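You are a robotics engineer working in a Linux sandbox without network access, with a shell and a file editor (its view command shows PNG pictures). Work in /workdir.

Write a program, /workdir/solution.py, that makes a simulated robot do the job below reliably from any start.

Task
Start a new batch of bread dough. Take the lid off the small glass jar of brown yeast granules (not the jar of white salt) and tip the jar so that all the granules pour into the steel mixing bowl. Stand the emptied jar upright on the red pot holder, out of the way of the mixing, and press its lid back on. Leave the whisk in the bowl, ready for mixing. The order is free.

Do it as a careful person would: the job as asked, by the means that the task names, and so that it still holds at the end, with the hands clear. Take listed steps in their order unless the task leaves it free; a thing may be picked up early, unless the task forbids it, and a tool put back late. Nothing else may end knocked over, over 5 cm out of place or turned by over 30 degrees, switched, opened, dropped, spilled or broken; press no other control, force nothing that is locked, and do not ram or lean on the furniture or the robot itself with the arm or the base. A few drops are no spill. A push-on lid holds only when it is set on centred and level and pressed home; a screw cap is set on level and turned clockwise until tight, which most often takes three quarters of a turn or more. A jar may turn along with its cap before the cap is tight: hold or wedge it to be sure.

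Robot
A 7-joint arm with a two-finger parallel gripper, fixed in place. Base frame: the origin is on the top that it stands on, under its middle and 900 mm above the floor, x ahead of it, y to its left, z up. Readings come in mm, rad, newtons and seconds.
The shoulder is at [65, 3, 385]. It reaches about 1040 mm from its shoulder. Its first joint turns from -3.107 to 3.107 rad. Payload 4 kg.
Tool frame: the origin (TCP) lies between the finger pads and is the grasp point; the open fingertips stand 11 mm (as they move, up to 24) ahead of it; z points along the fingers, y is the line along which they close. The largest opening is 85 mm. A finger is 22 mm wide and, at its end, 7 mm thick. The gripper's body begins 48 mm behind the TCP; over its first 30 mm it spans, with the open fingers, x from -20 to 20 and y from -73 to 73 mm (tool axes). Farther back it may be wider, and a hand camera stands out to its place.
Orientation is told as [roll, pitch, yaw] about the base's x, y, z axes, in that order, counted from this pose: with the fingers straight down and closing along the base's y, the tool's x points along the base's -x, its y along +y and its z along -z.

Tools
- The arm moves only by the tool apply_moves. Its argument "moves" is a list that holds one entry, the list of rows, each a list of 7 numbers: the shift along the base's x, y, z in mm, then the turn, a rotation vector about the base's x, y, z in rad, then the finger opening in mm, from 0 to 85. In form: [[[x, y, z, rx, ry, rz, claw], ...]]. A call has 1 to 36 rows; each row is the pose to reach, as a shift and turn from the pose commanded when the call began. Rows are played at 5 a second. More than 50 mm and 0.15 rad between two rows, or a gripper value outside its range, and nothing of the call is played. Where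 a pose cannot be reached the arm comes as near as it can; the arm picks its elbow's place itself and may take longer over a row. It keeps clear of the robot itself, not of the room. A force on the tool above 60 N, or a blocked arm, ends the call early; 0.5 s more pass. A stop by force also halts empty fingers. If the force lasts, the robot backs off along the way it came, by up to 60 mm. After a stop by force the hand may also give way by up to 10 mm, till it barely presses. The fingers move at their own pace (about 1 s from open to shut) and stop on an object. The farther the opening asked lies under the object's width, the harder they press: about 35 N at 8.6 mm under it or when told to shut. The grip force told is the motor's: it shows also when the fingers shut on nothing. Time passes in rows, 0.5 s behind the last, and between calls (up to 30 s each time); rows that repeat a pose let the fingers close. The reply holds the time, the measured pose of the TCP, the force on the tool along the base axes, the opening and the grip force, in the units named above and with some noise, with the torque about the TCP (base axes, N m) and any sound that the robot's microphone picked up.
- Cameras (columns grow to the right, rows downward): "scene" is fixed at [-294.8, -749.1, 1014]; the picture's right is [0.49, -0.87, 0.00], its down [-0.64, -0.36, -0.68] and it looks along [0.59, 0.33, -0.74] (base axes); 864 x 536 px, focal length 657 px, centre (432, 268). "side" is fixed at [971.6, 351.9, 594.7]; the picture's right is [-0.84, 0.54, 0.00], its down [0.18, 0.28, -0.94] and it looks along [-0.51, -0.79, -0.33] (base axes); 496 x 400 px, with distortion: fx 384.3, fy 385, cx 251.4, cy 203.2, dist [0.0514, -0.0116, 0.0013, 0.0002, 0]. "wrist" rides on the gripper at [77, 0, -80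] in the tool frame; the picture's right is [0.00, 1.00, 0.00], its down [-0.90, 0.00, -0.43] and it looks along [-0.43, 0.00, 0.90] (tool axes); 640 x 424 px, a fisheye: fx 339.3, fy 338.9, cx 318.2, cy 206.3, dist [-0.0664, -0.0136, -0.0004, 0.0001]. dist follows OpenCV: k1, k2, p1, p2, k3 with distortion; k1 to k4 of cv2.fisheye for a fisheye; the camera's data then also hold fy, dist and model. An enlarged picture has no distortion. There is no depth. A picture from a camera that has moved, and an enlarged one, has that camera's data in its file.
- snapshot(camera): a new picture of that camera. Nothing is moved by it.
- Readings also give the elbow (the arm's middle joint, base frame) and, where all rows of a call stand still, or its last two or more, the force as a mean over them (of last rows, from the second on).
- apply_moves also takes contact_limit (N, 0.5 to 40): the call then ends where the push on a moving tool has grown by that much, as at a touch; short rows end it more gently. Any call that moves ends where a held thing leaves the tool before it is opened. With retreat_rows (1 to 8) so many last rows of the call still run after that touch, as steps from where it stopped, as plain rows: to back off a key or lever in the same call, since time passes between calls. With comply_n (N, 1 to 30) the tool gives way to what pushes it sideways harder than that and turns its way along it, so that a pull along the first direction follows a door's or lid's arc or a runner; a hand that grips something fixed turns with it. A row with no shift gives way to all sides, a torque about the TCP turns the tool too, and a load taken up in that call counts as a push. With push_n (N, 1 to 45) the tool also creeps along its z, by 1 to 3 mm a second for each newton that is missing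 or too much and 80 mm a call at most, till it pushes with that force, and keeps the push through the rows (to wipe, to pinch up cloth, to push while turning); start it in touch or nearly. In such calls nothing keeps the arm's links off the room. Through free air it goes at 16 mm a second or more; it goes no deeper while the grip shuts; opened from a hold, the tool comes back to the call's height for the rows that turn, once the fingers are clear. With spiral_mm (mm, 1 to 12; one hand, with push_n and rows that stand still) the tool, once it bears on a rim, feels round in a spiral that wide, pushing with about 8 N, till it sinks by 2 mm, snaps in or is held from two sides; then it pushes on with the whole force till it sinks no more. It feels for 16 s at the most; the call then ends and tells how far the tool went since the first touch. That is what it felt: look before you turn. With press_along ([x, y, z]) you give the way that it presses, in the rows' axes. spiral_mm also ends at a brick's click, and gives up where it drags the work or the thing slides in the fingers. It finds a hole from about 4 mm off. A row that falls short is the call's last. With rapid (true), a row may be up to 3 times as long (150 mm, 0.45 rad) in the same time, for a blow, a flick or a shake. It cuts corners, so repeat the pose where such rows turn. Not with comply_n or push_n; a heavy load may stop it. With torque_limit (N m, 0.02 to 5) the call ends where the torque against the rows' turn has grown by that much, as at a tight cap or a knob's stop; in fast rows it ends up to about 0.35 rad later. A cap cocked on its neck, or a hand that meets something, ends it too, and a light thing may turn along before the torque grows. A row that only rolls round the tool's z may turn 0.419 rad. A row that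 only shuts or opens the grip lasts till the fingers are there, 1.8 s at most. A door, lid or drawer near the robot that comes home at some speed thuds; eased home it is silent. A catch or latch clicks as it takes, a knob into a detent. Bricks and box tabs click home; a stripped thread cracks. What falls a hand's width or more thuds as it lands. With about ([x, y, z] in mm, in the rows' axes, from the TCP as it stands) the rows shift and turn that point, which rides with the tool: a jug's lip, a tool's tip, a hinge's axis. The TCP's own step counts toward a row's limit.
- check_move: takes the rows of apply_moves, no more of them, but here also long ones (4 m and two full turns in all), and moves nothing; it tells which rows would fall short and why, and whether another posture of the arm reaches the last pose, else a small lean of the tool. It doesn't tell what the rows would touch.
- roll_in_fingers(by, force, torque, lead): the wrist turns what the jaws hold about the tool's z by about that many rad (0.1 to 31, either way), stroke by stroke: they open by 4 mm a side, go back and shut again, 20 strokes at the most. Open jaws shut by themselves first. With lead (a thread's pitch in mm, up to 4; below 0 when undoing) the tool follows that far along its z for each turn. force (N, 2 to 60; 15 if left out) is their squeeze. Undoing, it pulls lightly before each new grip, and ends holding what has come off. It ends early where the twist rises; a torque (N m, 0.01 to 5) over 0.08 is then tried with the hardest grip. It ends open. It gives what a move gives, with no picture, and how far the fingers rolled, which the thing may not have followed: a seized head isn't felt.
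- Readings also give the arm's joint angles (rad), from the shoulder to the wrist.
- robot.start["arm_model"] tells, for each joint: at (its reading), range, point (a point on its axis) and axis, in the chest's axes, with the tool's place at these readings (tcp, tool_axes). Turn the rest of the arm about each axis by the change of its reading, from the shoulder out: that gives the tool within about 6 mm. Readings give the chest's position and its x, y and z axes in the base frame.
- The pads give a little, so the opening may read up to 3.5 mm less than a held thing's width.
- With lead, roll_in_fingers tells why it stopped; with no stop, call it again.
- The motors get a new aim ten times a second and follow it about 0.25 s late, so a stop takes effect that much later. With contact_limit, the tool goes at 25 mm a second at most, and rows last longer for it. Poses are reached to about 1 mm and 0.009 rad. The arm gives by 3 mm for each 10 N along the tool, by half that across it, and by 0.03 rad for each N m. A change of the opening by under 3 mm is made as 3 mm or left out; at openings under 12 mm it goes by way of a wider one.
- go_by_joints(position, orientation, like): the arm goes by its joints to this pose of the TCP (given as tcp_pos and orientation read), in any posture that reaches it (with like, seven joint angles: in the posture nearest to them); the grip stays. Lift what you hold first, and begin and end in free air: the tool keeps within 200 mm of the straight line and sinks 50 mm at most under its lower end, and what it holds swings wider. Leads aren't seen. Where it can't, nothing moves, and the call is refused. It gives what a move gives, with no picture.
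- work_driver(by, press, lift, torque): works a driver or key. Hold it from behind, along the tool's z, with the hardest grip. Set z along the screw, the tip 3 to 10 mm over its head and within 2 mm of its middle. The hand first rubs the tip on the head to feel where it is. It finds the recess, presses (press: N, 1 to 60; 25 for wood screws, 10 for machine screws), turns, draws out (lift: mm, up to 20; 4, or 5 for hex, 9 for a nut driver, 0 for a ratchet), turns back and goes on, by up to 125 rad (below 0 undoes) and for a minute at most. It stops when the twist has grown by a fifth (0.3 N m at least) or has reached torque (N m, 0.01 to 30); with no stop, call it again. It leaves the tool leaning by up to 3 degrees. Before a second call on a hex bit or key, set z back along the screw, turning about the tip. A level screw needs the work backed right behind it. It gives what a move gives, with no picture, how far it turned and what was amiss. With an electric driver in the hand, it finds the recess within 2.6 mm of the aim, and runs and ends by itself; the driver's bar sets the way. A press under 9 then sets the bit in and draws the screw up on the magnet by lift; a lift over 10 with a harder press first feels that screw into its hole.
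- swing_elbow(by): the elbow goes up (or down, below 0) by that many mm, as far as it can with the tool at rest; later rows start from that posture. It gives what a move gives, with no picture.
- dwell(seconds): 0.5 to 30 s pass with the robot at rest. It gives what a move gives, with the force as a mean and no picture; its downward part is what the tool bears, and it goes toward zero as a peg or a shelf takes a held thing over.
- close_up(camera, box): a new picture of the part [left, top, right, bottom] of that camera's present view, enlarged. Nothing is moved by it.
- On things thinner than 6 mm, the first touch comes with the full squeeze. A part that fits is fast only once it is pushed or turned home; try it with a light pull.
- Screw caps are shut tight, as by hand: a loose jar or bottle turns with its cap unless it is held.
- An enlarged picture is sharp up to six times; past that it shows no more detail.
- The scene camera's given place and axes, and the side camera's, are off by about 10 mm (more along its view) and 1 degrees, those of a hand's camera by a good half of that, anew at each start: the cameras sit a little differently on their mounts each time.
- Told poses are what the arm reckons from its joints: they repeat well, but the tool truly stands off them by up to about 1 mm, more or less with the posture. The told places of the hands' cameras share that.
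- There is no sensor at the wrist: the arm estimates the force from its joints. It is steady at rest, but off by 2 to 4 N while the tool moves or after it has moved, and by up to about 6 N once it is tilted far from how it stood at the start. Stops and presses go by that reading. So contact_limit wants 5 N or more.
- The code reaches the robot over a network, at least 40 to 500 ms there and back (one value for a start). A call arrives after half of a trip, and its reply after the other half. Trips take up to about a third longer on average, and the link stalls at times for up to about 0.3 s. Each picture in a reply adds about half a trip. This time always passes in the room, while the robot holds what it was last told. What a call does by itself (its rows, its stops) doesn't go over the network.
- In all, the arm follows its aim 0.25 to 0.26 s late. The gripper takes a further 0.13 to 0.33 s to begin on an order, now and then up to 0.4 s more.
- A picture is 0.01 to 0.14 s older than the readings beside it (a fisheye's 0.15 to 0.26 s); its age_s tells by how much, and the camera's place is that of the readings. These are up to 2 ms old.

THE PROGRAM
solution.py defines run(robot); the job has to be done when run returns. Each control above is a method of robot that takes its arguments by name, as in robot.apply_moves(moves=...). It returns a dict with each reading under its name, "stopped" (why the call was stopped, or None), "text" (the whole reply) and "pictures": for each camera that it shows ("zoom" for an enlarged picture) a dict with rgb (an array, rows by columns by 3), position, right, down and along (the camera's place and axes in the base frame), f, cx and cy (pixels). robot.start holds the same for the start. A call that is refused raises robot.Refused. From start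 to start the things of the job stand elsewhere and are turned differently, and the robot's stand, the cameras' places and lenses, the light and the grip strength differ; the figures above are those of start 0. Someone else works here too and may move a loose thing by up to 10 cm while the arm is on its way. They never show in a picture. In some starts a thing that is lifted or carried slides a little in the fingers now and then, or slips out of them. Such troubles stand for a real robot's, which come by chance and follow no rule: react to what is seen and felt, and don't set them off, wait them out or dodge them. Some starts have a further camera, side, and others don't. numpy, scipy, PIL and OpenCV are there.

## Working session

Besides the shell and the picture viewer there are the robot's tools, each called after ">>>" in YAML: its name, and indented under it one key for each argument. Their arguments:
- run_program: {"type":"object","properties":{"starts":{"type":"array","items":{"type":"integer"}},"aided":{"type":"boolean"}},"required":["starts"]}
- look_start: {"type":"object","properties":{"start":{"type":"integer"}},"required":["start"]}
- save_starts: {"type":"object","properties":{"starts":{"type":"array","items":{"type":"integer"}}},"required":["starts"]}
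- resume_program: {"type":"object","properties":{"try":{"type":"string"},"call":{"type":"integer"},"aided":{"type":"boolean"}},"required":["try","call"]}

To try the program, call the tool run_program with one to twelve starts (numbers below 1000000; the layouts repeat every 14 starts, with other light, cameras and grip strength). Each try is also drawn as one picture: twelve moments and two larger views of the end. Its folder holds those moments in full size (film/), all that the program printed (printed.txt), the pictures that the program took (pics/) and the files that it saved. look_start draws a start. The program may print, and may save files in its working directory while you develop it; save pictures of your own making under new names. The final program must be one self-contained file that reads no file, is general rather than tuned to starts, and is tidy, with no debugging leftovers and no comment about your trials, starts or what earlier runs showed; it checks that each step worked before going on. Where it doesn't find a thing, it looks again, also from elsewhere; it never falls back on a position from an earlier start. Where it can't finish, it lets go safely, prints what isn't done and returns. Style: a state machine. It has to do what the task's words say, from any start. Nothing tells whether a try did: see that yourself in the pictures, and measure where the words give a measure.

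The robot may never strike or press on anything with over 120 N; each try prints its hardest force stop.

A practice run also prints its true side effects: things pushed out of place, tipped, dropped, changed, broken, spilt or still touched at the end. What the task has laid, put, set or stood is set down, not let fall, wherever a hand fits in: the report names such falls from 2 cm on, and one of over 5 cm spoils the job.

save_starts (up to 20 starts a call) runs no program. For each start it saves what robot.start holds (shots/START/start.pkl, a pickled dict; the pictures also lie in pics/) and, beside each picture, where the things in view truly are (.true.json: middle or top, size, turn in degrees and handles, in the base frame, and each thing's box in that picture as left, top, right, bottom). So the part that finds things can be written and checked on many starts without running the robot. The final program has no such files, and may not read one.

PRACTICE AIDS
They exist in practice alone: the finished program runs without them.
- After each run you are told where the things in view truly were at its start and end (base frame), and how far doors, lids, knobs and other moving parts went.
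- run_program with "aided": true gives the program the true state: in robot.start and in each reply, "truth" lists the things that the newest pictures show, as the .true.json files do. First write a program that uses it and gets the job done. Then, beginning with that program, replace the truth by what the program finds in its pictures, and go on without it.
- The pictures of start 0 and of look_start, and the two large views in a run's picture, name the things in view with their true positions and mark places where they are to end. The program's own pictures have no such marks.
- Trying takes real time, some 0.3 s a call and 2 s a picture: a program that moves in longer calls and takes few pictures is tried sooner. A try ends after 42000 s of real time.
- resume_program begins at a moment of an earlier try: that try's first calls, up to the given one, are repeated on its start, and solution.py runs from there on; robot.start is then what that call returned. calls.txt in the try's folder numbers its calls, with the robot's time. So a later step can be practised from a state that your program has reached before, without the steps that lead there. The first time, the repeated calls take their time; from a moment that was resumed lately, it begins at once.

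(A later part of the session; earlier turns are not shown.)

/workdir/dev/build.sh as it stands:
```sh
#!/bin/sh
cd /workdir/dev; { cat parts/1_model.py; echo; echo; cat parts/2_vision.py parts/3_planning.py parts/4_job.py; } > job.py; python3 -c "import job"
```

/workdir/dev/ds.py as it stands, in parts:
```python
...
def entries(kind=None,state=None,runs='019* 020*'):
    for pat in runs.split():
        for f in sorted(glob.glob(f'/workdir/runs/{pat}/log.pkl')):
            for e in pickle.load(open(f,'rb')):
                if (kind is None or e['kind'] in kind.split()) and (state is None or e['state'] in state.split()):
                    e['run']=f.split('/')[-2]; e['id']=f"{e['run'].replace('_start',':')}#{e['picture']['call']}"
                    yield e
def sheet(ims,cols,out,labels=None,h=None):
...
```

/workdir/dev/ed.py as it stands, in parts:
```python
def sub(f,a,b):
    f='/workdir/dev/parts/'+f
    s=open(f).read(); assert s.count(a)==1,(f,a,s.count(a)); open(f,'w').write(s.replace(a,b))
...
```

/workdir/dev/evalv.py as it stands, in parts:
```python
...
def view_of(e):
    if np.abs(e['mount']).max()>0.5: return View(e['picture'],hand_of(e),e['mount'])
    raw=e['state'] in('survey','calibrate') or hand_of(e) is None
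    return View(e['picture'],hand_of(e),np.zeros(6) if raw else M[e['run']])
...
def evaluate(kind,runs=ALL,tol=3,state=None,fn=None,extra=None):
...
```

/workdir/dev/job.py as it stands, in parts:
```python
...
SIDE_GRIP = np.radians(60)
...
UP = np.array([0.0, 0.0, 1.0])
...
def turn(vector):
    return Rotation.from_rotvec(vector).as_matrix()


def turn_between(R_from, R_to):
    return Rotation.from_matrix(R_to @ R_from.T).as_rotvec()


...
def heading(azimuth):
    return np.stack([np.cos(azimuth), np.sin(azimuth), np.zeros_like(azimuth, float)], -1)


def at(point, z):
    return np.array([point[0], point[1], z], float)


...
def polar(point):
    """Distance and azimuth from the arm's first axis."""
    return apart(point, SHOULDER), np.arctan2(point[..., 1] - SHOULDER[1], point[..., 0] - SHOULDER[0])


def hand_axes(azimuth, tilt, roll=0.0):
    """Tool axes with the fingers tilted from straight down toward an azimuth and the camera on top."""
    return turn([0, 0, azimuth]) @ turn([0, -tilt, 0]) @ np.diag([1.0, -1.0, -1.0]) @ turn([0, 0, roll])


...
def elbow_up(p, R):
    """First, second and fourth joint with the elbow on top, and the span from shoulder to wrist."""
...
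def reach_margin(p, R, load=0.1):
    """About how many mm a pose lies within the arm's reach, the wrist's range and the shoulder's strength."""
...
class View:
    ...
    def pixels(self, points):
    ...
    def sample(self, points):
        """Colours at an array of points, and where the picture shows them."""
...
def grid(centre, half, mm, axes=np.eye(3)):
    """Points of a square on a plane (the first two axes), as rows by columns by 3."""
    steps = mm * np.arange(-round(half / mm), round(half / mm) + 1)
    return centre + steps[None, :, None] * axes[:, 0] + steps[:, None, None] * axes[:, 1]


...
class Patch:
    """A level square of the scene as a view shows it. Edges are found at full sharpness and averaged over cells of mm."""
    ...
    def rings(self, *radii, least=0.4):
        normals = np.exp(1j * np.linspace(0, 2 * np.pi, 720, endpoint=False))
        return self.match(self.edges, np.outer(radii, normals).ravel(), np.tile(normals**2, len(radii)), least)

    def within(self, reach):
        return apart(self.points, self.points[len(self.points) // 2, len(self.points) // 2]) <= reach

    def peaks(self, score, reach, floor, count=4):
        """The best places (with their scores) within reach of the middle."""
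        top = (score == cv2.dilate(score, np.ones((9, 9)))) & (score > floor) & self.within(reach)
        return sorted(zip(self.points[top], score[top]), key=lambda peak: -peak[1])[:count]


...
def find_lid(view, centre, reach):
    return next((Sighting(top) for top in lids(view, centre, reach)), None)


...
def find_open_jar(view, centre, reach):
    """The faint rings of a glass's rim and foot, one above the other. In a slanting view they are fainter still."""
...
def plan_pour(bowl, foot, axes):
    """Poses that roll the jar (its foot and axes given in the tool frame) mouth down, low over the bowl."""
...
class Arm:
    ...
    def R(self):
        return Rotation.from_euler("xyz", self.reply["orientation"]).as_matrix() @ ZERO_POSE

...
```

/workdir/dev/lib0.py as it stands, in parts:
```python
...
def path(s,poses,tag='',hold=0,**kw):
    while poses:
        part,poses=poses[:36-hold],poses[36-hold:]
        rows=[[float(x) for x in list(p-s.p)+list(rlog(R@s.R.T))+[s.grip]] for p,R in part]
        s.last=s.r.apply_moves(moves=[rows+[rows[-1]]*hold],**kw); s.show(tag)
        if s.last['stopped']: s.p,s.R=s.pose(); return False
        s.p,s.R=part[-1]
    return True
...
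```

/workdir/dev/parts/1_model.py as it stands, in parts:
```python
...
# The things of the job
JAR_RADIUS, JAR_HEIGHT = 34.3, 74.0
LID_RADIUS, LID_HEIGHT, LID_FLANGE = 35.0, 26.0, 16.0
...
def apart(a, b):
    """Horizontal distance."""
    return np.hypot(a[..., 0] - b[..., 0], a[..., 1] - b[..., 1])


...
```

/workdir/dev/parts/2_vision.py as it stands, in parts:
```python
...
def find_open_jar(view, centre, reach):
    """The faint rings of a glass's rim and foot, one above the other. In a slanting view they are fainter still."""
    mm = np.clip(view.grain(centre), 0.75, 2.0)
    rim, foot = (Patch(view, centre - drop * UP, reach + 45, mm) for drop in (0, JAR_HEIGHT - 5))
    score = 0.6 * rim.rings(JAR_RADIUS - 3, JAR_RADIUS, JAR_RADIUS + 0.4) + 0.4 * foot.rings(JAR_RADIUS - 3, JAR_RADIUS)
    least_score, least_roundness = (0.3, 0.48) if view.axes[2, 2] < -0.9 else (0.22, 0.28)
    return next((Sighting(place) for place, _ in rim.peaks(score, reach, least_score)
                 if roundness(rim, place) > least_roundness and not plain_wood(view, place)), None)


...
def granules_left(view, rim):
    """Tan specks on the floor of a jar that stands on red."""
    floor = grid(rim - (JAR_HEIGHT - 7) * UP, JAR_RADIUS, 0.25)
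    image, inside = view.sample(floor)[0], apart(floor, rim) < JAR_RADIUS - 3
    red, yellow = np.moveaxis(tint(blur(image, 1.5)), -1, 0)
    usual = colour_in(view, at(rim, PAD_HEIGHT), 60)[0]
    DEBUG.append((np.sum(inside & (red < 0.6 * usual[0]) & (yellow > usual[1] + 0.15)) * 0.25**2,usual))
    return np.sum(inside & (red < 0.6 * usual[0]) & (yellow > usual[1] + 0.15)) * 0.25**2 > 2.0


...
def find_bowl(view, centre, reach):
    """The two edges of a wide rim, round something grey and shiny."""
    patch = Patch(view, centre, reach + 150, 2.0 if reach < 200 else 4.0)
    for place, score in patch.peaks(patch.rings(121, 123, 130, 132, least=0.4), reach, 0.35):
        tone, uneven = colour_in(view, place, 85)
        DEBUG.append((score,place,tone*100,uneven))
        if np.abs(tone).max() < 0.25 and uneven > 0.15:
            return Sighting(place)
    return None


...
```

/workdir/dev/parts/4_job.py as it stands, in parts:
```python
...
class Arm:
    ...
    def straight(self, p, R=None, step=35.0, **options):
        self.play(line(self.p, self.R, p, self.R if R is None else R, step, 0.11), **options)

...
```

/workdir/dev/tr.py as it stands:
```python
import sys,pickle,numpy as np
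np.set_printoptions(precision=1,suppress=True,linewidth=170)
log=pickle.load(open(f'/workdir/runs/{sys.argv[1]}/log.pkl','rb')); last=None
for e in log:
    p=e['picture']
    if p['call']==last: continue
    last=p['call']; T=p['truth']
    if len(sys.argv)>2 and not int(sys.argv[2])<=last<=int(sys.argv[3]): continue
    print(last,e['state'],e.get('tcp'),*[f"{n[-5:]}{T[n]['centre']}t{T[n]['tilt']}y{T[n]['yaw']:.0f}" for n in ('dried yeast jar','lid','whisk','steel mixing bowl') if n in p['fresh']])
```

```bash
cd /workdir/dev; export PYTHONPATH=.:$PYTHONPATH; python3 tr.py 036_start221739 95 126 | cut -c1-130; cat > /tmp/t7.py <<'EOF'
from evalv import *
ims=[];L=[];last={}
for e in entries('find_bowl','pour','036*'): last[e['run']]=e
for e in last.values():
    v=view_of(e); im=e['picture']['rgb'].copy(); t=e['true']
    P=t[0]+125*heading(np.linspace(0,6.28,60))[None]; s=v.sample(P)[1][0]
    for p,k in zip(P[0],s): cv2.circle(im,tuple(int(x) for x in v.pixels(p)),2,(0,255,0) if k else (255,0,0),-1)
    print(e['id'],e['tcp'],s.mean())
    ims.append(im); L.append(e['id'])
sheet(ims[:6],3,'/tmp/v/a.png',L,280)
for e in entries('find_open_jar find_lid','set_lid','036* 034* 033*'):
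    v=view_of(e); r=getattr(job,e['kind'])(v,e['centre'],e['reach'])
    if e['reach']<20: print(e['id'],e['kind'][5:8],r and (r.place-e['true'][0]),end=' ' if e['reach']<10 else '\n')
EOF
python3 /tmp/t7.py
```

```text
96 fetch_lid [637.1  83.   55.5] t jar[460.0, 12.0, 47.0]t1y122 lid[637.0, 83.0, 13.0]t0y-172 whisk[795.0, -230.0, 27.0]t0y180  bo
103 set_lid [404.3 -58.6 189.8] t jar[460.0, 12.0, 47.0]t1y122 lid[404.0, -59.0, 167.0]t0y-128 whisk[795.0, -230.0, 27.0]t0y180  b
104 set_lid [404.3 -58.6 189.8] t jar[460.0, 12.0, 47.0]t1y122 lid[404.0, -59.0, 167.0]t0y-128 whisk[795.0, -230.0, 27.0]t0y180  b
103 set_lid [404.3 -58.6 189.8] t jar[460.0, 12.0, 47.0]t1y122 lid[404.0, -59.0, 167.0]t0y-128 whisk[795.0, -230.0, 27.0]t0y180  b
111 inspect_lid [430.7 -10.  196.1] t jar[460.0, 12.0, 47.0]t1y122 lid[460.0, 10.0, 93.0]t9y-128 whisk[795.0, -230.0, 27.0]t0y180 
120 inspect_lid [430.3 -10.7 196.8] t jar[460.0, 12.0, 47.0]t1y122 lid[460.0, 11.0, 89.0]t1y-128 whisk[795.0, -230.0, 27.0]t0y180 
036:109149#66 [960.   66.5 223.7] 0.36666666666666664
036:221739#66 [1002.3   62.5  227.9] 0.48333333333333334
036:301818#83 [1003.8   59.9  229.3] 0.45
036:471006#68 [959.8  24.5 224.7] 0.35
036:482734#68 [ 703.8 -690.9  227.2] 0.55
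036:671903#68 [982.   92.8 224.1] 0.36666666666666664
036:67216#67 [1000.4   77.7  223.7] 0.35
036:868423#68 [912.1  23.2 223.6] 0.36666666666666664
036:109149#104 ope [ 0.9 -1.4  2. ] 036:109149#103 lid [ 0.7 -0.8  1.4]
036:221739#104 ope [-0.8 -1.5  2. ] 036:221739#103 lid [0.7 0.7 0.2]
036:301818#120 ope [-0.6  0.4  2. ] 036:301818#119 lid [ 0.1 -0.2  1.1]
036:471006#106 ope [-1.5  1.3  2. ] 036:471006#105 lid [-0.2  2.1  0.7]
036:482734#106 ope [-0.4 -0.1  2. ] 036:482734#105 lid [0.7 1.9 1.1]
036:671903#106 ope [-2.3 -0.4  1. ] 036:671903#105 lid [-1.  -0.1  0.6]
036:67216#105 ope [-1.  -0.3  2. ] 036:67216#104 lid [-0.3 -0.3 -0.1]
036:868423#106 ope [ 0.7 -1.2  2. ] 036:868423#105 lid [ 0.6 -0.6  0.4]
034:148#130 ope [-0.3  0.5  2. ] 034:148#129 lid [0.2 0.4 0.2]
034:149#130 ope [ 0.7 -1.   2. ] 034:149#129 lid [-0.1 -0.4  1.1]
034:150#119 ope [-0.6  0.5  2. ] 034:150#118 lid [0.9 0.4 0.1]
034:151#138 ope [-0.3 -2.   2. ] 034:151#137 lid [-1.  -0.3  1.7]
034:152#133 ope [-0.5 -2.4  2. ] 034:152#132 lid [ 0.5 -0.7 -0.3]
034:153#168 ope [-1.2  1.   2. ] 034:153#167 lid [0.1 0.3 0.6]
034:154#148 ope [1.  1.2 2. ] 034:154#147 lid [0.3 1.2 0.3]
033:141#121 ope [-0.2 -1.1  2. ] 033:141#120 lid [0.4 0.2 0.9]
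033:142#103 ope [-1.1  0.   2. ] 033:142#102 lid [-0.9  1.  -0.2]
033:143#105 ope [2.9 1.3 2. ] 033:143#104 lid [ 2.2  0.  -0.2]
033:144#105 ope [-0.  -1.8  2. ] 033:144#104 lid [ 0.7 -1.4  0.6]
033:145#103 ope [-0.2 -0.4  2. ] 033:145#102 lid [-0.6  1.5 -0.8]
033:146#103 ope [ 0.2 -0.7  2. ] 033:146#102 lid [ 1.2 -0.5  0.2]
033:147#103 ope [ 0.6 -1.1  2. ] 033:147#102 lid [ 0.8 -0.  -0.1]
```

View /tmp/v/a.png

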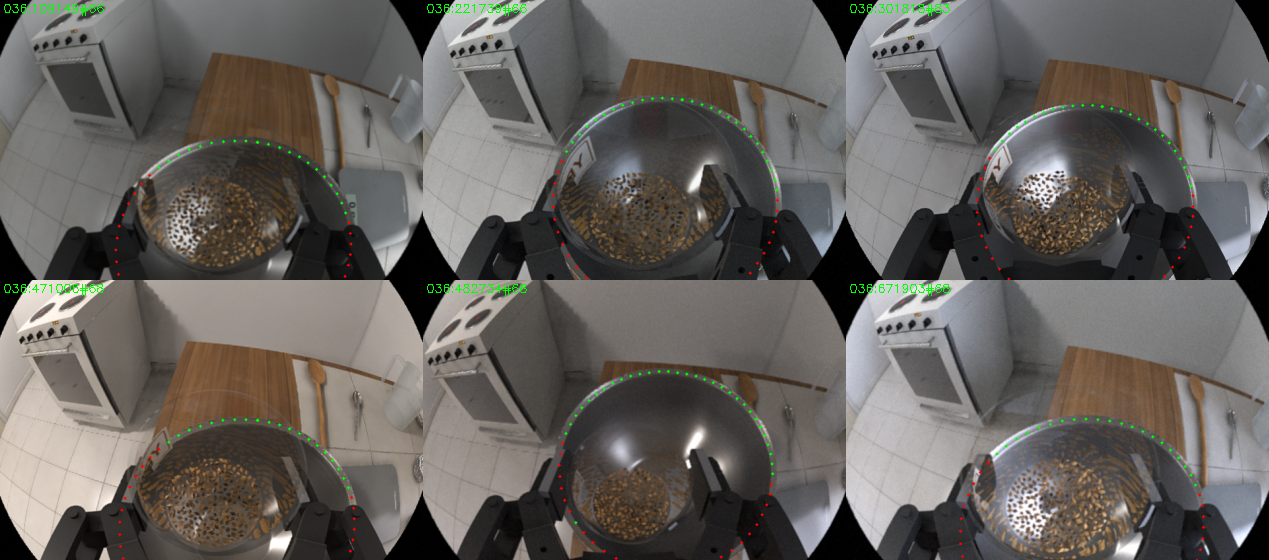

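```bash
cd /workdir/dev; export PYTHONPATH=.:$PYTHONPATH; cat > /tmp/t8.py <<'EOF'
from evalv import *
E=collections.defaultdict(dict)
for e in entries('find_open_jar find_lid','set_lid','029* 03*'):
    if e['reach']<20: E[e['run']][e['kind']]=e
pickle.dump(dict(E),open('/tmp/setlid.pkl','wb'))
for dz in (0,-2):
  A=[]
  for run,d in E.items():
    if len(d)<2: continue
    ej,el=d['find_open_jar'],d['find_lid']; R=el['hand'][1]; az=np.arctan2(R[0,1],-R[1,1]); F=turn(az*UP)
    rj=find_open_jar(view_of(ej),ej['centre']+dz*UP,8.); rl=find_lid(view_of(el),el['centre'],12.)
    if not rj or not rl: print('miss',run); continue
    A.append(np.r_[((rj.place-ej['true'][0])@F)[:2],(rl.place-el['true'][0])@F])
  A=np.array(A); D=A[:,:2]-A[:,2:4]
  np.set_printoptions(precision=2)
  print(dz,len(A),'jar',A[:,:2].mean(0),A[:,:2].std(0),'lid',A[:,2:].mean(0),A[:,2:].std(0),'diff',D.mean(0),D.std(0),np.percentile(np.hypot(*D.T),[50,90,100]))
EOF
python3 /tmp/t8.py
```

```text
0 45 jar [0.01 0.19] [1.15 0.9 ] lid [0.62 0.37 0.59] [0.72 0.71 0.61] diff [-0.61 -0.18] [1.03 0.7 ] [0.98 2.21 3.26]
-2 45 jar [-0.25  0.21] [1.32 1.1 ] lid [0.62 0.37 0.59] [0.72 0.71 0.61] diff [-0.87 -0.16] [1.16 0.96] [1.73 2.39 3.12]
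```

```bash
cd /workdir/dev; export PYTHONPATH=.:$PYTHONPATH; cat > /tmp/t9.py <<'EOF'
from evalv import *
E=pickle.load(open('/tmp/setlid.pkl','rb'))
np.set_printoptions(precision=2)
ims=[];L=[]
V=collections.defaultdict(list)
for run,d in E.items():
    if len(d)<2: continue
    ej,el=d['find_open_jar'],d['find_lid']; R=el['hand'][1]; az=np.arctan2(R[0,1],-R[1,1]); F=turn(az*UP)
    rl=find_lid(view_of(el),el['centre'],12.); le=((rl.place-el['true'][0])@F)[:2]
    v=view_of(ej); c=at(ej['centre'],85.)
    rim,foot=(Patch(v,c-drop*UP,52,0.4) for drop in(0,69))
    for name,sc in dict(cur=0.6*rim.rings(31.3,34.3,34.7)+0.4*foot.rings(31.3,34.3),rim=rim.rings(31.3,34.3,34.7),outer=rim.rings(34.3),outer2=rim.rings(34.0,34.6),inner=rim.rings(31.3),foot=foot.rings(31.3,34.3)).items():
        p=rim.peaks(sc,6,0,1)[0][0]; V[name].append(((p-ej['true'][0])@F)[:2]-le)
    if run[-6:] in('221739','482734','art152','art143'):
        P=grid(at(ej['true'][0],84),48,0.25,F); im=v.sample(P)[0]; im=np.ascontiguousarray(np.clip((im-im.mean((0,1)))*2.5+128,0,255)); 
        for a in np.linspace(0,6.28,24): cv2.circle(im,(int(192+137.2*np.cos(a)),int(192+137.2*np.sin(a))),1,(0,255,0),-1)
        ims.append(im);L.append(run)
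for k,D in V.items(): D=np.array(D); print(k,D.mean(0),D.std(0),np.percentile(np.hypot(*D.T),[50,90,100]))
sheet(ims,4,'/tmp/v/a.png',L)
EOF
python3 /tmp/t9.py
```

```text
cur [-0.27 -0.15] [1.15 0.93] [1.33 2.22 2.69]
rim [-0.79 -0.15] [1.62 0.83] [1.84 2.7  3.8 ]
outer [-0.89 -0.14] [1.88 0.79] [2.18 2.9  4.04]
outer2 [-0.96 -0.1 ] [1.9  0.78] [2.2  2.9  4.04]
inner [-0.92 -0.18] [1.8  1.38] [1.42 4.92 6.01]
foot [0.04 0.02] [1.04 1.14] [1.42 2.19 2.52]
```

View /tmp/v/a.png

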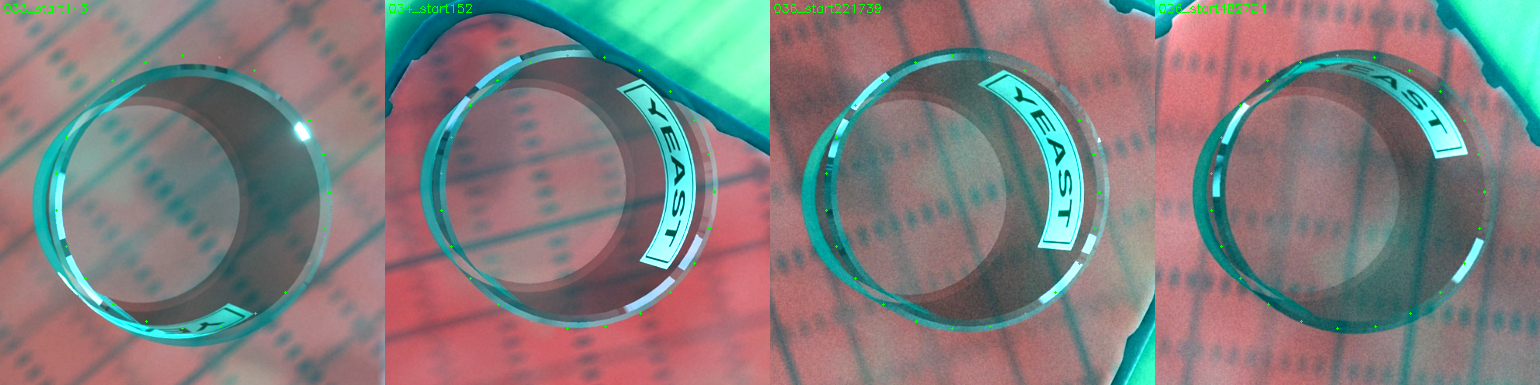

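```bash
cd /workdir/dev; export PYTHONPATH=.:$PYTHONPATH; cat > /tmp/t10.py <<'EOF'
from evalv import *
E=pickle.load(open('/tmp/setlid.pkl','rb'))
np.set_printoptions(precision=2)
V=collections.defaultdict(list); S=collections.defaultdict(list)
rs=np.arange(28,38,0.5)
for run,d in E.items():
    if len(d)<2: continue
    ej,el=d['find_open_jar'],d['find_lid']; R=el['hand'][1]; az=np.arctan2(R[0,1],-R[1,1]); F=turn(az*UP)
    rl=find_lid(view_of(el),el['centre'],12.); le=((rl.place-el['true'][0])@F)[:2]
    v=view_of(ej); c=at(ej['centre'],86.)
    rim,foot=(Patch(v,c-drop*UP,48,0.75) for drop in(0,69))
    for n,P in(('rim',rim),('foot',foot)): S[n].append([P.rings(r)[P.within(5)].max() for r in rs])
    for a in((31.3,34.3,34.7),(32,35),(32.3,35.3),(32.2,34.8,35.3),(32.6,35.4)):
      for b in((31.3,34.3),(32,35),(32,34.5)):
        for w in(0.6,0.8,1):
          if w==1 and b!=(32,35): continue
          sc=w*rim.rings(*a)+(1-w)*foot.rings(*b); p,s=rim.peaks(sc,6,0,1)[0]; V[a,b,w].append(np.r_[((p-ej['true'][0])@F)[:2]-le,s])
print(rs)
for n in S: print(n,np.mean(S[n],0))
for k,D in V.items(): D=np.array(D); print(k,D.mean(0),D[:,:2].std(0),np.percentile(np.hypot(*D.T[:2]),[50,90,100]))
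EOF
python3 /tmp/t10.py
```

```text
[28.  28.5 29.  29.5 30.  30.5 31.  31.5 32.  32.5 33.  33.5 34.  34.5 35.  35.5 36.  36.5 37.  37.5]
rim [0.38 0.37 0.38 0.4  0.43 0.47 0.56 0.68 0.71 0.68 0.68 0.7  0.7  0.69 0.66 0.66 0.6  0.5  0.46 0.43]
foot [0.39 0.41 0.43 0.46 0.49 0.53 0.59 0.69 0.72 0.68 0.68 0.69 0.66 0.57 0.52 0.5  0.46 0.44 0.44 0.43]
((31.3, 34.3, 34.7), (31.3, 34.3), 0.6) [-0.58 -0.17  0.56] [1.04 0.69] [0.98 2.21 3.26]
((31.3, 34.3, 34.7), (31.3, 34.3), 0.8) [-0.94 -0.25  0.58] [1.24 0.7 ] [1.45 2.6  3.32]
((31.3, 34.3, 34.7), (32, 35), 0.6) [-0.39 -0.21  0.58] [0.91 0.73] [0.97 1.86 3.26]
((31.3, 34.3, 34.7), (32, 35), 0.8) [-0.73 -0.18  0.59] [1.18 0.68] [1.01 2.48 3.32]
((31.3, 34.3, 34.7), (32, 35), 1) [-1.22 -0.32  0.61] [1.3  0.72] [1.69 2.94 3.32]
((31.3, 34.3, 34.7), (32, 34.5), 0.6) [-0.85 -0.16  0.58] [1.03 0.74] [1.24 2.42 3.26]
((31.3, 34.3, 34.7), (32, 34.5), 0.8) [-1.13 -0.3   0.59] [1.2  0.71] [1.44 2.75 4.08]
((32, 35), (31.3, 34.3), 0.6) [-0.12 -0.26  0.6 ] [0.64 0.65] [0.82 1.46 2.  ]
((32, 35), (31.3, 34.3), 0.8) [-0.09 -0.28  0.63] [0.65 0.67] [0.82 1.48 2.  ]
((32, 35), (32, 35), 0.6) [-0.14 -0.07  0.61] [0.62 0.62] [0.81 1.32 1.57]
((32, 35), (32, 35), 0.8) [-0.1  -0.22  0.63] [0.71 0.67] [0.82 1.49 2.48]
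((32, 35), (32, 35), 1) [-0.05 -0.27  0.66] [0.76 0.71] [0.81 1.74 2.48]
((32, 35), (32, 34.5), 0.6) [-0.22 -0.16  0.61] [0.63 0.63] [0.83 1.41 1.81]
((32, 35), (32, 34.5), 0.8) [-0.13 -0.22  0.63] [0.65 0.67] [0.82 1.48 2.  ]
((32.3, 35.3), (31.3, 34.3), 0.6) [-0.25 -0.21  0.6 ] [0.67 0.65] [0.82 1.44 2.41]
((32.3, 35.3), (31.3, 34.3), 0.8) [-0.2  -0.23  0.63] [0.69 0.67] [0.77 1.5  2.41]
((32.3, 35.3), (32, 35), 0.6) [-0.23 -0.11  0.61] [0.6  0.66] [0.82 1.37 1.57]
((32.3, 35.3), (32, 35), 0.8) [-0.16 -0.21  0.63] [0.64 0.67] [0.77 1.44 2.41]
((32.3, 35.3), (32, 35), 1) [-0.15 -0.22  0.67] [0.7  0.71] [0.81 1.55 2.41]
((32.3, 35.3), (32, 34.5), 0.6) [-0.24 -0.15  0.61] [0.65 0.58] [0.82 1.37 2.13]
((32.3, 35.3), (32, 34.5), 0.8) [-0.21 -0.25  0.64] [0.65 0.68] [0.81 1.46 2.41]
((32.2, 34.8, 35.3), (31.3, 34.3), 0.6) [-0.25 -0.23  0.58] [0.71 0.66] [0.83 1.49 2.41]
((32.2, 34.8, 35.3), (31.3, 34.3), 0.8) [-0.29 -0.28  0.61] [1.   0.64] [0.86 1.85 3.26]
((32.2, 34.8, 35.3), (32, 35), 0.6) [-0.24 -0.11  0.6 ] [0.61 0.61] [0.81 1.34 1.57]
((32.2, 34.8, 35.3), (32, 35), 0.8) [-0.3  -0.24  0.62] [0.95 0.65] [0.83 1.54 3.97]
((32.2, 34.8, 35.3), (32, 35), 1) [-0.39 -0.26  0.65] [1.11 0.67] [0.92 2.26 3.97]
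((32.2, 34.8, 35.3), (32, 34.5), 0.6) [-0.4  -0.11  0.6 ] [0.69 0.61] [0.83 1.49 2.53]
((32.2, 34.8, 35.3), (32, 34.5), 0.8) [-0.33 -0.23  0.62] [0.97 0.63] [0.83 1.85 3.26]
((32.6, 35.4), (31.3, 34.3), 0.6) [-0.37 -0.22  0.59] [0.75 0.66] [0.87 1.57 2.51]
((32.6, 35.4), (31.3, 34.3), 0.8) [-0.34 -0.16  0.62] [0.78 0.67] [0.85 1.57 2.51]
((32.6, 35.4), (32, 35), 0.6) [-0.28 -0.11  0.61] [0.66 0.63] [0.81 1.37 2.15]
((32.6, 35.4), (32, 35), 0.8) [-0.31 -0.22  0.63] [0.72 0.68] [0.82 1.54 2.51]
((32.6, 35.4), (32, 35), 1) [-0.27 -0.17  0.66] [0.82 0.71] [0.86 1.88 2.51]
((32.6, 35.4), (32, 34.5), 0.6) [-0.42 -0.13  0.6 ] [0.68 0.57] [0.77 1.5  2.51]
((32.6, 35.4), (32, 34.5), 0.8) [-0.34 -0.22  0.63] [0.75 0.67] [0.82 1.57 2.51]
```

```bash
cd /workdir/dev; export PYTHONPATH=.:$PYTHONPATH; cat > /tmp/t11.py <<'EOF'
from evalv import *
import sys
for k in sys.argv[1:]:
    print(k); evaluate(k,'028* 029* 030* 031* 032* 033* 034* 036*',tol=5 if 'jar' in k else 12)
EOF
python3 /tmp/t11.py find_open_jar find_bowl > /tmp/before.txt
cat > /tmp/e5.py <<'EOF'
from ed import *
sub('1_model.py','JAR_RADIUS, JAR_HEIGHT = 34.3, 74.0','JAR_RADIUS, JAR_HEIGHT, JAR_WALL = 35.0, 74.0, 3.0')
sub('2_vision.py','score = 0.6 * rim.rings(JAR_RADIUS - 3, JAR_RADIUS, JAR_RADIUS + 0.4) + 0.4 * foot.rings(JAR_RADIUS - 3, JAR_RADIUS)','score = 0.6 * rim.rings(JAR_RADIUS - JAR_WALL, JAR_RADIUS) + 0.4 * foot.rings(JAR_RADIUS - JAR_WALL, JAR_RADIUS)')
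sub('2_vision.py','apart(floor, rim) < JAR_RADIUS - 3','apart(floor, rim) < JAR_RADIUS - JAR_WALL')
sub('2_vision.py','patch.rings(121, 123, 130, 132, least=0.4)','patch.rings(121, 123, 130, 132, least=0.27)')
EOF
python3 /tmp/e5.py; sh build.sh; python3 /tmp/t11.py find_open_jar find_bowl > /tmp/after.txt; cut -c1-170 /tmp/before.txt; echo ======; cut -c1-170 /tmp/after.txt
```

```text
find_open_jar
('check_jar', 130.0, 200) n 52 miss 0 xy [1.2 2.4 3. ] z [1. 2. 3.] az [0. 0. 0.] t 0.2 score [62.6 77.  83.9]
('check_jar', 130.0, 250) n 2 miss 0 xy [1.9 2.1 2.2] z [2. 2. 2.] az [0. 0. 0.] t 0.2 score [79.9 80.8 84.2]
('grip_jar', 130.0, 150) n 6 miss 0 xy [2.4 3.7 4.4] z [0. 0. 0.] az [0. 0. 0.] t 0.2 score [49.1 49.8 52.7]
('grip_jar', 130.0, 200) n 101 miss 1 xy [1.5 2.7 4.4] z [0. 0. 3.] az [0. 0. 0.] t 0.2 score [ 0.  49.1 79.1]
('grip_jar', 130.0, 250) n 2 miss 0 xy [2.3 2.8 2.9] z [0. 0. 0.] az [0. 0. 0.] t 0.2 score [69.7 70.4 73.3]
('grip_jar', 130.0, 300) n 7 miss 1 xy [0. 0. 0.] z [0. 0. 0.] az [0. 0. 0.] t 0.2 score [ 0.   0.  28.6]
('grip_jar', 45.0, 150) n 84 miss 4 xy [2.7 4.6 6.3] z [0. 0. 0.] az [0. 0. 0.] t 0.1 score [ 0.  41.5 51.4]
('grip_jar', 750.0, 'scene') n 1 miss 1 t 0.6 score [81.5 81.5 81.5]
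('grip_jar', 750.0, 550) n 3 miss 3 t 0.8 score [57.1 65.2 97.3]
('seek_jar', 180.0, 250) n 1 miss 0 xy [1.4 1.4 1.4] z [0. 0. 0.] az [0. 0. 0.] t 0.3 score [80.5 80.5 80.5]
('seek_jar', 180.0, 300) n 34 miss 0 xy [0.  0.8 4. ] z [0. 0. 0.] az [0. 0. 0.] t 0.3 score [ 0.   0.  53.4]
('set_lid', 130.0, 200) n 50 miss 0 xy [1.6 2.6 3.6] z [1. 2. 2.] az [0. 0. 0.] t 0.3 score [56.5 61.7 74.1]
('set_lid', 130.0, 250) n 2 miss 0 xy [1.3 1.5 1.6] z [2. 2. 2.] az [0. 0. 0.] t 0.2 score [59.6 61.  66.6]
('set_lid', 8.0, 200) n 50 miss 0 xy [1.3 2.3 3.2] z [1. 2. 2.] az [0. 0. 0.] t 0.0 score [64.4 69.4 76.1]
('set_lid', 8.0, 250) n 2 miss 0 xy [1.1 1.2 1.2] z [2. 2. 2.] az [0. 0. 0.] t 0.0 score [70.2 71.1 74.6]
  BAD 030:117#73 grip_jar [734.4  -5.7  74. ] [738.  -1.  74.] [ 48.4 734.4  -5.7  74. ]
  BAD 030:119#63 grip_jar None [648.  -7.  72.]
  BAD 030:119#67 grip_jar None [648.  -7.  72.]
  BAD 030:119#70 grip_jar None [648.  -7.  72.] [ 97.3 585.  -28.2  74. ]
  BAD 030:121#75 grip_jar [421.2 413.4  74. ] [419. 418.  74.] [ 58.3 421.2 413.4  74. ]
  BAD 030:122#53 grip_jar [683.4 -46.9  74. ] [689. -49.  74.] [ 47.9 683.4 -46.9  74. ]
  BAD 031:134#120 grip_jar [880.4  58.2  74. ] None [ 97.7 659.8  83.4  74. ]
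  BAD 031:134#132 grip_jar [683.  114.1  74. ] None [ 81.5 624.8  51.1  74. ]
  BAD 031:134#142 grip_jar [879.8  68.7  74. ] None [ 57.1 879.8  68.7  74. ]
  BAD 032:136#53 grip_jar [685.7 -46.2  74. ] [690. -49.  74.] [ 46.5 685.7 -46.2  74. ]
  BAD 033:141#56 grip_jar [683.   3.  74.] [688.   2.  74.] [ 58. 683.   3.  74.]
  BAD 034:148#56 grip_jar None [587.   2.  74.]
  BAD 034:149#56 grip_jar [416.4 407.4  74. ] [415. 413.  74.] [ 62.3 416.4 407.4  74. ]
  BAD 034:149#72 grip_jar [419.9 404.   74. ] [418. 410.  74.] [ 61.6 419.9 404.   74. ]
find_bowl
('check_whisk', 130.0, 300) n 58 miss 0 xy [1.3 2.3 2.8] z [0. 0. 0.] az [0. 0. 0.] t 0.1 score [54.4 57.4 61.3]
('open_jar', 130.0, 450) n 14 miss 0 xy [1.4 2.2 2.7] z [0. 0. 0.] az [0. 0. 0.] t 0.1 score [57.2 59.8 65. ]
('open_jar', 130.0, 500) n 32 miss 0 xy [2.  3.5 4.2] z [0. 0. 0.] az [0. 0. 0.] t 0.1 score [51.4 54.2 71.9]
('pick_whisk', 130.0, 300) n 90 miss 0 xy [1.3 2.2 2.8] z [0. 0. 0.] az [0. 0. 0.] t 0.1 score [59.7 61.3 64.6]
('pick_whisk', 130.0, 450) n 24 miss 0 xy [1.3 2.2 3.4] z [0. 0. 0.] az [0. 0. 0.] t 0.0 score [54.  55.4 63.4]
('pick_whisk', 130.0, 500) n 53 miss 0 xy [2.  3.2 4.2] z [0. 0. 0.] az [0. 0. 0.] t 0.0 score [51.  54.  71.5]
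('place_whisk', 130.0, 200) n 7 miss 4 xy [6.4 6.8 6.9] z [0. 0. 0.] az [0. 0. 0.] t 0.1 score [0. 0. 0.]
('place_whisk', 130.0, 250) n 25 miss 4 xy [2.4 4.7 6. ] z [0. 0. 0.] az [0. 0. 0.] t 0.1 score [ 0.   0.  41.1]
('place_whisk', 130.0, 300) n 20 miss 5 xy [2.  2.9 3.1] z [0. 0. 0.] az [0. 0. 0.] t 0.1 score [ 0.   0.  41.7]
('pour', 130.0, 200) n 52 miss 5 xy [3.  4.3 5.6] z [0. 0. 0.] az [0. 0. 0.] t 0.1 score [ 0.  40.5 48.5]
('pour', 130.0, 250) n 11 miss 0 xy [2.3 4.  4. ] z [0. 0. 0.] az [0. 0. 0.] t 0.1 score [47.8 49.  52. ]
('pour', 130.0, 300) n 58 miss 0 xy [2.1 3.8 4.8] z [0. 0. 0.] az [0. 0. 0.] t 0.1 score [35.  38.8 44.8]
('right_jar', 130.0, 450) n 11 miss 0 xy [1.2 2.2 2.2] z [0. 0. 0.] az [0. 0. 0.] t 0.0 score [55.5 56.5 63.2]
('right_jar', 130.0, 500) n 15 miss 0 xy [2.  3.2 3.6] z [0. 0. 0.] az [0. 0. 0.] t 0.0 score [55.9 61.5 73.9]
('survey', 750.0, 'scene') n 52 miss 4 xy [16.4 32.5 48.1] z [0. 0. 0.] az [0. 0. 0.] t 0.4 score [ 0.  47.9 60.8]
('survey', 750.0, 450) n 8 miss 0 xy [ 4.9  8.7 13.7] z [0. 0. 0.] az [0. 0. 0.] t 0.6 score [44.5 47.3 59.3]
('survey', 750.0, 500) n 44 miss 0 xy [ 5.6 11.5 14.9] z [0. 0. 0.] az [0. 0. 0.] t 0.7 score [43.7 49.3 57.5]
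  BAD 028:100#138 place_whisk None [992.  42. 125.]
  BAD 028:104#167 place_whisk None [1043.   25.  125.]
  BAD 028:105#1 survey [1054.    0.  125.] [1053.   31.  125.] [  47.9 1054.     0.   125.     2.6    6.1   32.1]
  BAD 028:105#171 place_whisk None [1053.   31.  125.]
  BAD 028:111#157 place_whisk None [686. 678. 125.]
  BAD 028:99#142 place_whisk None [971.  57. 125.]
  BAD 029:113#162 place_whisk None [971.  57. 125.]
  BAD 029:114#139 place_whisk None [992.  42. 125.]
  BAD 029:115#155 place_whisk None [900. -10. 125.]
  BAD 029:116#138 place_whisk None [950. -10. 125.]
  BAD 030:118#1 survey [1014.   12.  125.] [1043.   25.  125.] [  61.  1014.    12.   125.     2.7    1.4   46.5]
  BAD 030:119#196 place_whisk None [1053.   31.  125.]
  BAD 030:126#1 survey None [ 720. -764.  125.]
  BAD 031:131#1 survey [970.  -8. 125.] [952.  34. 125.] [ 53.  970.   -8.  125.   -5.   -5.2  37.9]
======
find_open_jar
('check_jar', 130.0, 200) n 52 miss 0 xy [1.2 2.1 2.7] z [1. 2. 3.] az [0. 0. 0.] t 0.2 score [62.6 77.2 83.6]
('check_jar', 130.0, 250) n 2 miss 0 xy [1.8 1.9 2. ] z [2. 2. 2.] az [0. 0. 0.] t 0.2 score [82.6 83.2 85.6]
('grip_jar', 130.0, 150) n 6 miss 0 xy [1.5 2.2 2.7] z [0. 0. 0.] az [0. 0. 0.] t 0.2 score [49.7 50.  53.1]
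('grip_jar', 130.0, 200) n 101 miss 1 xy [1.1 2.1 3.5] z [0. 0. 3.] az [0. 0. 0.] t 0.2 score [ 0.  52.5 80.9]
('grip_jar', 130.0, 250) n 2 miss 0 xy [0.6 0.9 0.9] z [0. 0. 0.] az [0. 0. 0.] t 0.2 score [76.9 77.9 81.6]
('grip_jar', 130.0, 300) n 7 miss 1 xy [0. 0. 0.] z [0. 0. 0.] az [0. 0. 0.] t 0.2 score [ 0.   0.  29.7]
('grip_jar', 45.0, 150) n 84 miss 4 xy [2.3 4.2 5.5] z [0. 0. 0.] az [0. 0. 0.] t 0.1 score [ 0.  41.6 50.9]
('grip_jar', 750.0, 'scene') n 1 miss 1 t 0.6 score [41.6 41.6 41.6]
('grip_jar', 750.0, 550) n 3 miss 2 xy [269.8 269.8 269.8] z [2. 2. 2.] az [0. 0. 0.] t 1.0 score [57.1 65.2 97.6]
('seek_jar', 180.0, 250) n 1 miss 0 xy [1.4 1.4 1.4] z [0. 0. 0.] az [0. 0. 0.] t 0.3 score [80.5 80.5 80.5]
('seek_jar', 180.0, 300) n 34 miss 0 xy [0.  0.8 1.7] z [0. 0. 0.] az [0. 0. 0.] t 0.3 score [ 0.   0.  55.2]
('set_lid', 130.0, 200) n 50 miss 0 xy [1.5 2.4 3.2] z [1. 2. 2.] az [0. 0. 0.] t 0.2 score [56.9 61.5 74.4]
('set_lid', 130.0, 250) n 2 miss 0 xy [1.4 2.2 2.4] z [2. 2. 2.] az [0. 0. 0.] t 0.2 score [59.3 60.8 66.8]
('set_lid', 8.0, 200) n 50 miss 0 xy [1.1 2.  3.2] z [1. 2. 2.] az [0. 0. 0.] t 0.1 score [66.1 70.1 77.3]
('set_lid', 8.0, 250) n 2 miss 0 xy [1.  1.5 1.6] z [2. 2. 2.] az [0. 0. 0.] t 0.0 score [69.8 70.8 75.1]
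  BAD 030:119#63 grip_jar None [648.  -7.  72.]
  BAD 030:119#67 grip_jar None [648.  -7.  72.]
  BAD 030:119#70 grip_jar [793.5 220.2  74. ] [648.  -7.  72.] [ 97.6 586.7 -28.2  74. ]
  BAD 031:134#120 grip_jar [880.4  59.9  74. ] None [ 97.7 659.8  83.4  74. ]
  BAD 031:134#132 grip_jar [681.4 114.1  74. ] None [ 41.6 681.4 114.1  74. ]
  BAD 031:134#142 grip_jar [879.8  68.7  74. ] None [ 57.1 879.8  68.7  74. ]
  BAD 033:141#56 grip_jar [683.   3.  74.] [688.   2.  74.] [ 58. 683.   3.  74.]
  BAD 034:148#56 grip_jar None [587.   2.  74.]
  BAD 034:151#69 grip_jar [641.9   1.1  74. ] [647.  -1.  74.] [ 53.1 641.9   1.1  74. ]
  BAD 034:152#54 grip_jar None [693. -50.  74.]
  BAD 034:153#95 grip_jar None [412. 343.  74.]
  BAD 034:154#69 grip_jar None [ 423. -493.   74.]
find_bowl
('check_whisk', 130.0, 300) n 58 miss 0 xy [1.3 2.3 2.8] z [0. 0. 0.] az [0. 0. 0.] t 0.1 score [54.4 57.4 61.3]
('open_jar', 130.0, 450) n 14 miss 0 xy [1.4 2.2 2.7] z [0. 0. 0.] az [0. 0. 0.] t 0.0 score [57.2 59.8 65. ]
('open_jar', 130.0, 500) n 32 miss 0 xy [2.  3.5 4.2] z [0. 0. 0.] az [0. 0. 0.] t 0.0 score [51.4 54.2 71.9]
('pick_whisk', 130.0, 300) n 90 miss 0 xy [1.3 2.2 2.8] z [0. 0. 0.] az [0. 0. 0.] t 0.1 score [59.7 61.3 64.6]
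('pick_whisk', 130.0, 450) n 24 miss 0 xy [1.3 2.2 3.4] z [0. 0. 0.] az [0. 0. 0.] t 0.0 score [54.  55.4 63.4]
('pick_whisk', 130.0, 500) n 53 miss 0 xy [2.  3.2 4.2] z [0. 0. 0.] az [0. 0. 0.] t 0.0 score [51.  54.  71.5]
('place_whisk', 130.0, 200) n 7 miss 4 xy [6.4 6.8 6.9] z [0. 0. 0.] az [0. 0. 0.] t 0.1 score [0. 0. 0.]
('place_whisk', 130.0, 250) n 25 miss 4 xy [2.4 4.7 6. ] z [0. 0. 0.] az [0. 0. 0.] t 0.1 score [ 0.  35.4 41.1]
('place_whisk', 130.0, 300) n 20 miss 5 xy [2.  2.9 3.1] z [0. 0. 0.] az [0. 0. 0.] t 0.1 score [ 0.   0.  41.7]
('pour', 130.0, 200) n 52 miss 2 xy [2.9 4.2 5.6] z [0. 0. 0.] az [0. 0. 0.] t 0.1 score [ 0.  40.5 48.5]
('pour', 130.0, 250) n 11 miss 0 xy [2.3 4.  4. ] z [0. 0. 0.] az [0. 0. 0.] t 0.1 score [47.8 49.  52. ]
('pour', 130.0, 300) n 58 miss 0 xy [2.1 3.8 4.8] z [0. 0. 0.] az [0. 0. 0.] t 0.2 score [35.  38.8 44.8]
('right_jar', 130.0, 450) n 11 miss 0 xy [1.2 2.2 2.2] z [0. 0. 0.] az [0. 0. 0.] t 0.0 score [55.5 56.5 63.2]
('right_jar', 130.0, 500) n 15 miss 0 xy [2.  3.2 3.6] z [0. 0. 0.] az [0. 0. 0.] t 0.0 score [55.9 61.5 73.9]
('survey', 750.0, 'scene') n 52 miss 4 xy [16.4 32.5 48.1] z [0. 0. 0.] az [0. 0. 0.] t 0.4 score [ 0.  47.9 60.8]
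('survey', 750.0, 450) n 8 miss 0 xy [ 4.9  8.7 13.7] z [0. 0. 0.] az [0. 0. 0.] t 0.7 score [44.5 47.3 59.3]
('survey', 750.0, 500) n 44 miss 0 xy [ 5.6 11.5 14.9] z [0. 0. 0.] az [0. 0. 0.] t 0.6 score [43.7 49.3 57.5]
  BAD 028:100#138 place_whisk None [992.  42. 125.] [ 39.3 990.   40.  125.    0.    0.    0. ]
  BAD 028:104#167 place_whisk None [1043.   25.  125.]
  BAD 028:105#1 survey [1054.    0.  125.] [1053.   31.  125.] [  47.9 1054.     0.   125.     2.6    6.1   32.1]
  BAD 028:105#171 place_whisk None [1053.   31.  125.]
  BAD 028:111#157 place_whisk None [686. 678. 125.]
  BAD 028:99#142 place_whisk None [971.  57. 125.]
  BAD 029:113#162 place_whisk None [971.  57. 125.]
  BAD 029:114#139 place_whisk None [992.  42. 125.] [ 36.9 987.   39.6 125.    0.    0.    0. ]
  BAD 029:115#155 place_whisk None [900. -10. 125.]
  BAD 029:116#138 place_whisk None [950. -10. 125.]
  BAD 030:118#1 survey [1014.   12.  125.] [1043.   25.  125.] [  61.  1014.    12.   125.     2.7    1.4   46.5]
  BAD 030:119#196 place_whisk None [1053.   31.  125.]
  BAD 030:126#1 survey None [ 720. -764.  125.]
  BAD 031:131#1 survey [970.  -8. 125.] [952.  34. 125.] [ 53.  970.   -8.  125.   -5.   -5.2  37.9]
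```

```bash
cd /workdir/dev; export PYTHONPATH=.:$PYTHONPATH; cat > /tmp/t12.py <<'EOF'
from evalv import *
S=collections.defaultdict(list)
for e in entries('find_bowl',None,'029* 030* 033* 034* 036*'):
    v=view_of(e); c,reach=e['centre'],e['reach']
    patch = Patch(v, c, reach + 150, 2.0 if reach < 200 else 4.0)
    P=patch.peaks(patch.rings(121, 123, 130, 132, least=0.27), reach, 0.1,8)
    tol=25 if reach<200 else 60
    t=max([s for p,s in P if apart(p,e['true'][0])<tol],default=0); f=max([s for p,s in P if apart(p,e['true'][0])>=tol],default=0)
    S[e['state'],reach,v.hand is None].append((t,f))
for k,a in S.items(): a=100*np.array(a); print(k,len(a),'true',np.percentile(a[:,0],[0,10,50]),'false',np.percentile(a[:,1],[50,90,100]))
EOF
python3 /tmp/t12.py
```

```text
('survey', 750.0, True) 36 true [ 0.  47.6 60.8] false [29.6 33.1 43. ]
('survey', 750.0, False) 36 true [43.7 48.5 57.7] false [28.4 31.1 32.4]
('pour', 130.0, False) 87 true [32.8 38.5 46.6] false [17.3 23.8 26.7]
('pick_whisk', 130.0, False) 125 true [51.  56.4 64.7] false [23.5 28.  31.9]
('place_whisk', 130.0, False) 37 true [ 0.  31.6 40.6] false [16.1 20.7 29.1]
('check_whisk', 130.0, False) 42 true [54.4 57.7 61.5] false [13.2 19.1 25.2]
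('open_jar', 130.0, False) 36 true [51.4 54.7 70.6] false [27.3 29.9 32.3]
```

```bash
cd /workdir/dev; export PYTHONPATH=.:$PYTHONPATH; cat > /tmp/t13.py <<'EOF'
from evalv import *
R0=hand_axes(0,SIDE_GRIP); foot=R0.T@(-39*UP+2*R0[:,2])
for r in (990,1020,1030,1040):
    try:
        P=plan_pour(np.array([60.+r,0,125]),foot,R0.T)
        print(r,[(int(polar(p)[0]),int(p[2]),int(elbow_up(p,R)[3])) for p,R in P[::8]])
    except Trouble as t: print(r,t)
for z in (170,200,230):
  for tilt in (70,80,90):
    R=hand_axes(0,np.radians(tilt)); rs=np.arange(900,1060.); p=np.c_[60+rs,0*rs,0*rs+z]
    print(z,tilt,[rs[reach_margin(p,R,l)>0].max() for l in (0.3,0.15,0,-1)],end='; ')
  print()
EOF
python3 /tmp/t13.py; grep -n -i "sag\|moment" *.py | grep -v "^job.py" | head
```

```text
990 [(944, 230, 679), (953, 230, 668), (959, 222, 666), (959, 206, 668), (959, 196, 670), (959, 192, 672), (959, 216, 667)]
1020 [(944, 232, 679), (953, 232, 668), (959, 226, 665), (959, 206, 668), (959, 202, 669), (959, 196, 671), (959, 204, 669)]
1030 [(944, 234, 679), (953, 234, 668), (959, 228, 665), (959, 204, 669), (959, 202, 669), (959, 196, 671), (959, 188, 672)]
1040 the bowl is out of reach
170 70 [np.float64(954.0), np.float64(993.0), np.float64(1015.0), np.float64(1015.0)]; 170 80 [np.float64(960.0), np.float64(1001.0), np.float64(1019.0), np.float64(1019.0)]; 170 90 [np.float64(961.0), np.float64(1010.0), np.float64(1010.0), np.float64(1010.0)]; 
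200 70 [np.float64(957.0), np.float64(994.0), np.float64(1019.0), np.float64(1019.0)]; 200 80 [np.float64(961.0), np.float64(1001.0), np.float64(1025.0), np.float64(1025.0)]; 200 90 [np.float64(961.0), np.float64(1005.0), np.float64(1018.0), np.float64(1018.0)]; 
230 70 [np.float64(960.0), np.float64(996.0), np.float64(1022.0), np.float64(1022.0)]; 230 80 [np.float64(964.0), np.float64(1002.0), np.float64(1030.0), np.float64(1030.0)]; 230 90 [np.float64(963.0), np.float64(1004.0), np.float64(1025.0), np.float64(1025.0)]; 
```

```bash
cd /workdir; cat > solution.py <<'EOF'
import sys
sys.path.insert(0,'/workdir/dev')
import importlib, job as J
importlib.reload(J)
import numpy as np
np.set_printoptions(precision=1,suppress=True,linewidth=170)
def run(robot):
    arm=J.Arm(robot); arm.grip=0.
    az=J.polar(arm.p)[1]
    R=J.hand_axes(az+0.15,np.radians(78))
    print('force',robot.dwell(seconds=1)['contact_force'])
    for r in (940,960,975,990,1000,1010,1020,1030):
        p=J.at(J.SHOULDER+r*J.heading(az),260)
        rows=[[*(p-arm.p),*J.turn_between(arm.R,R),0]]
        t=robot.check_move(moves=[np.array(rows).tolist()])['text'][:200]
        try: arm.straight(p,R,step=10.,hold=3)
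        except J.Trouble as e: print(e)
        q=np.array(arm.reply['joint angles'])
        print(r,round(J.polar(arm.p)[0],1),arm.p-p,np.degrees(J.turn_between(R,arm.R)),arm.reply['contact_force'],round(float(J.reach_margin(p,R,0.3))),q*57.3,t)
        a=arm.p; arm.reply=robot.dwell(seconds=3); print('    drift',arm.p-a)
EOF
```

```text
(no output)
```

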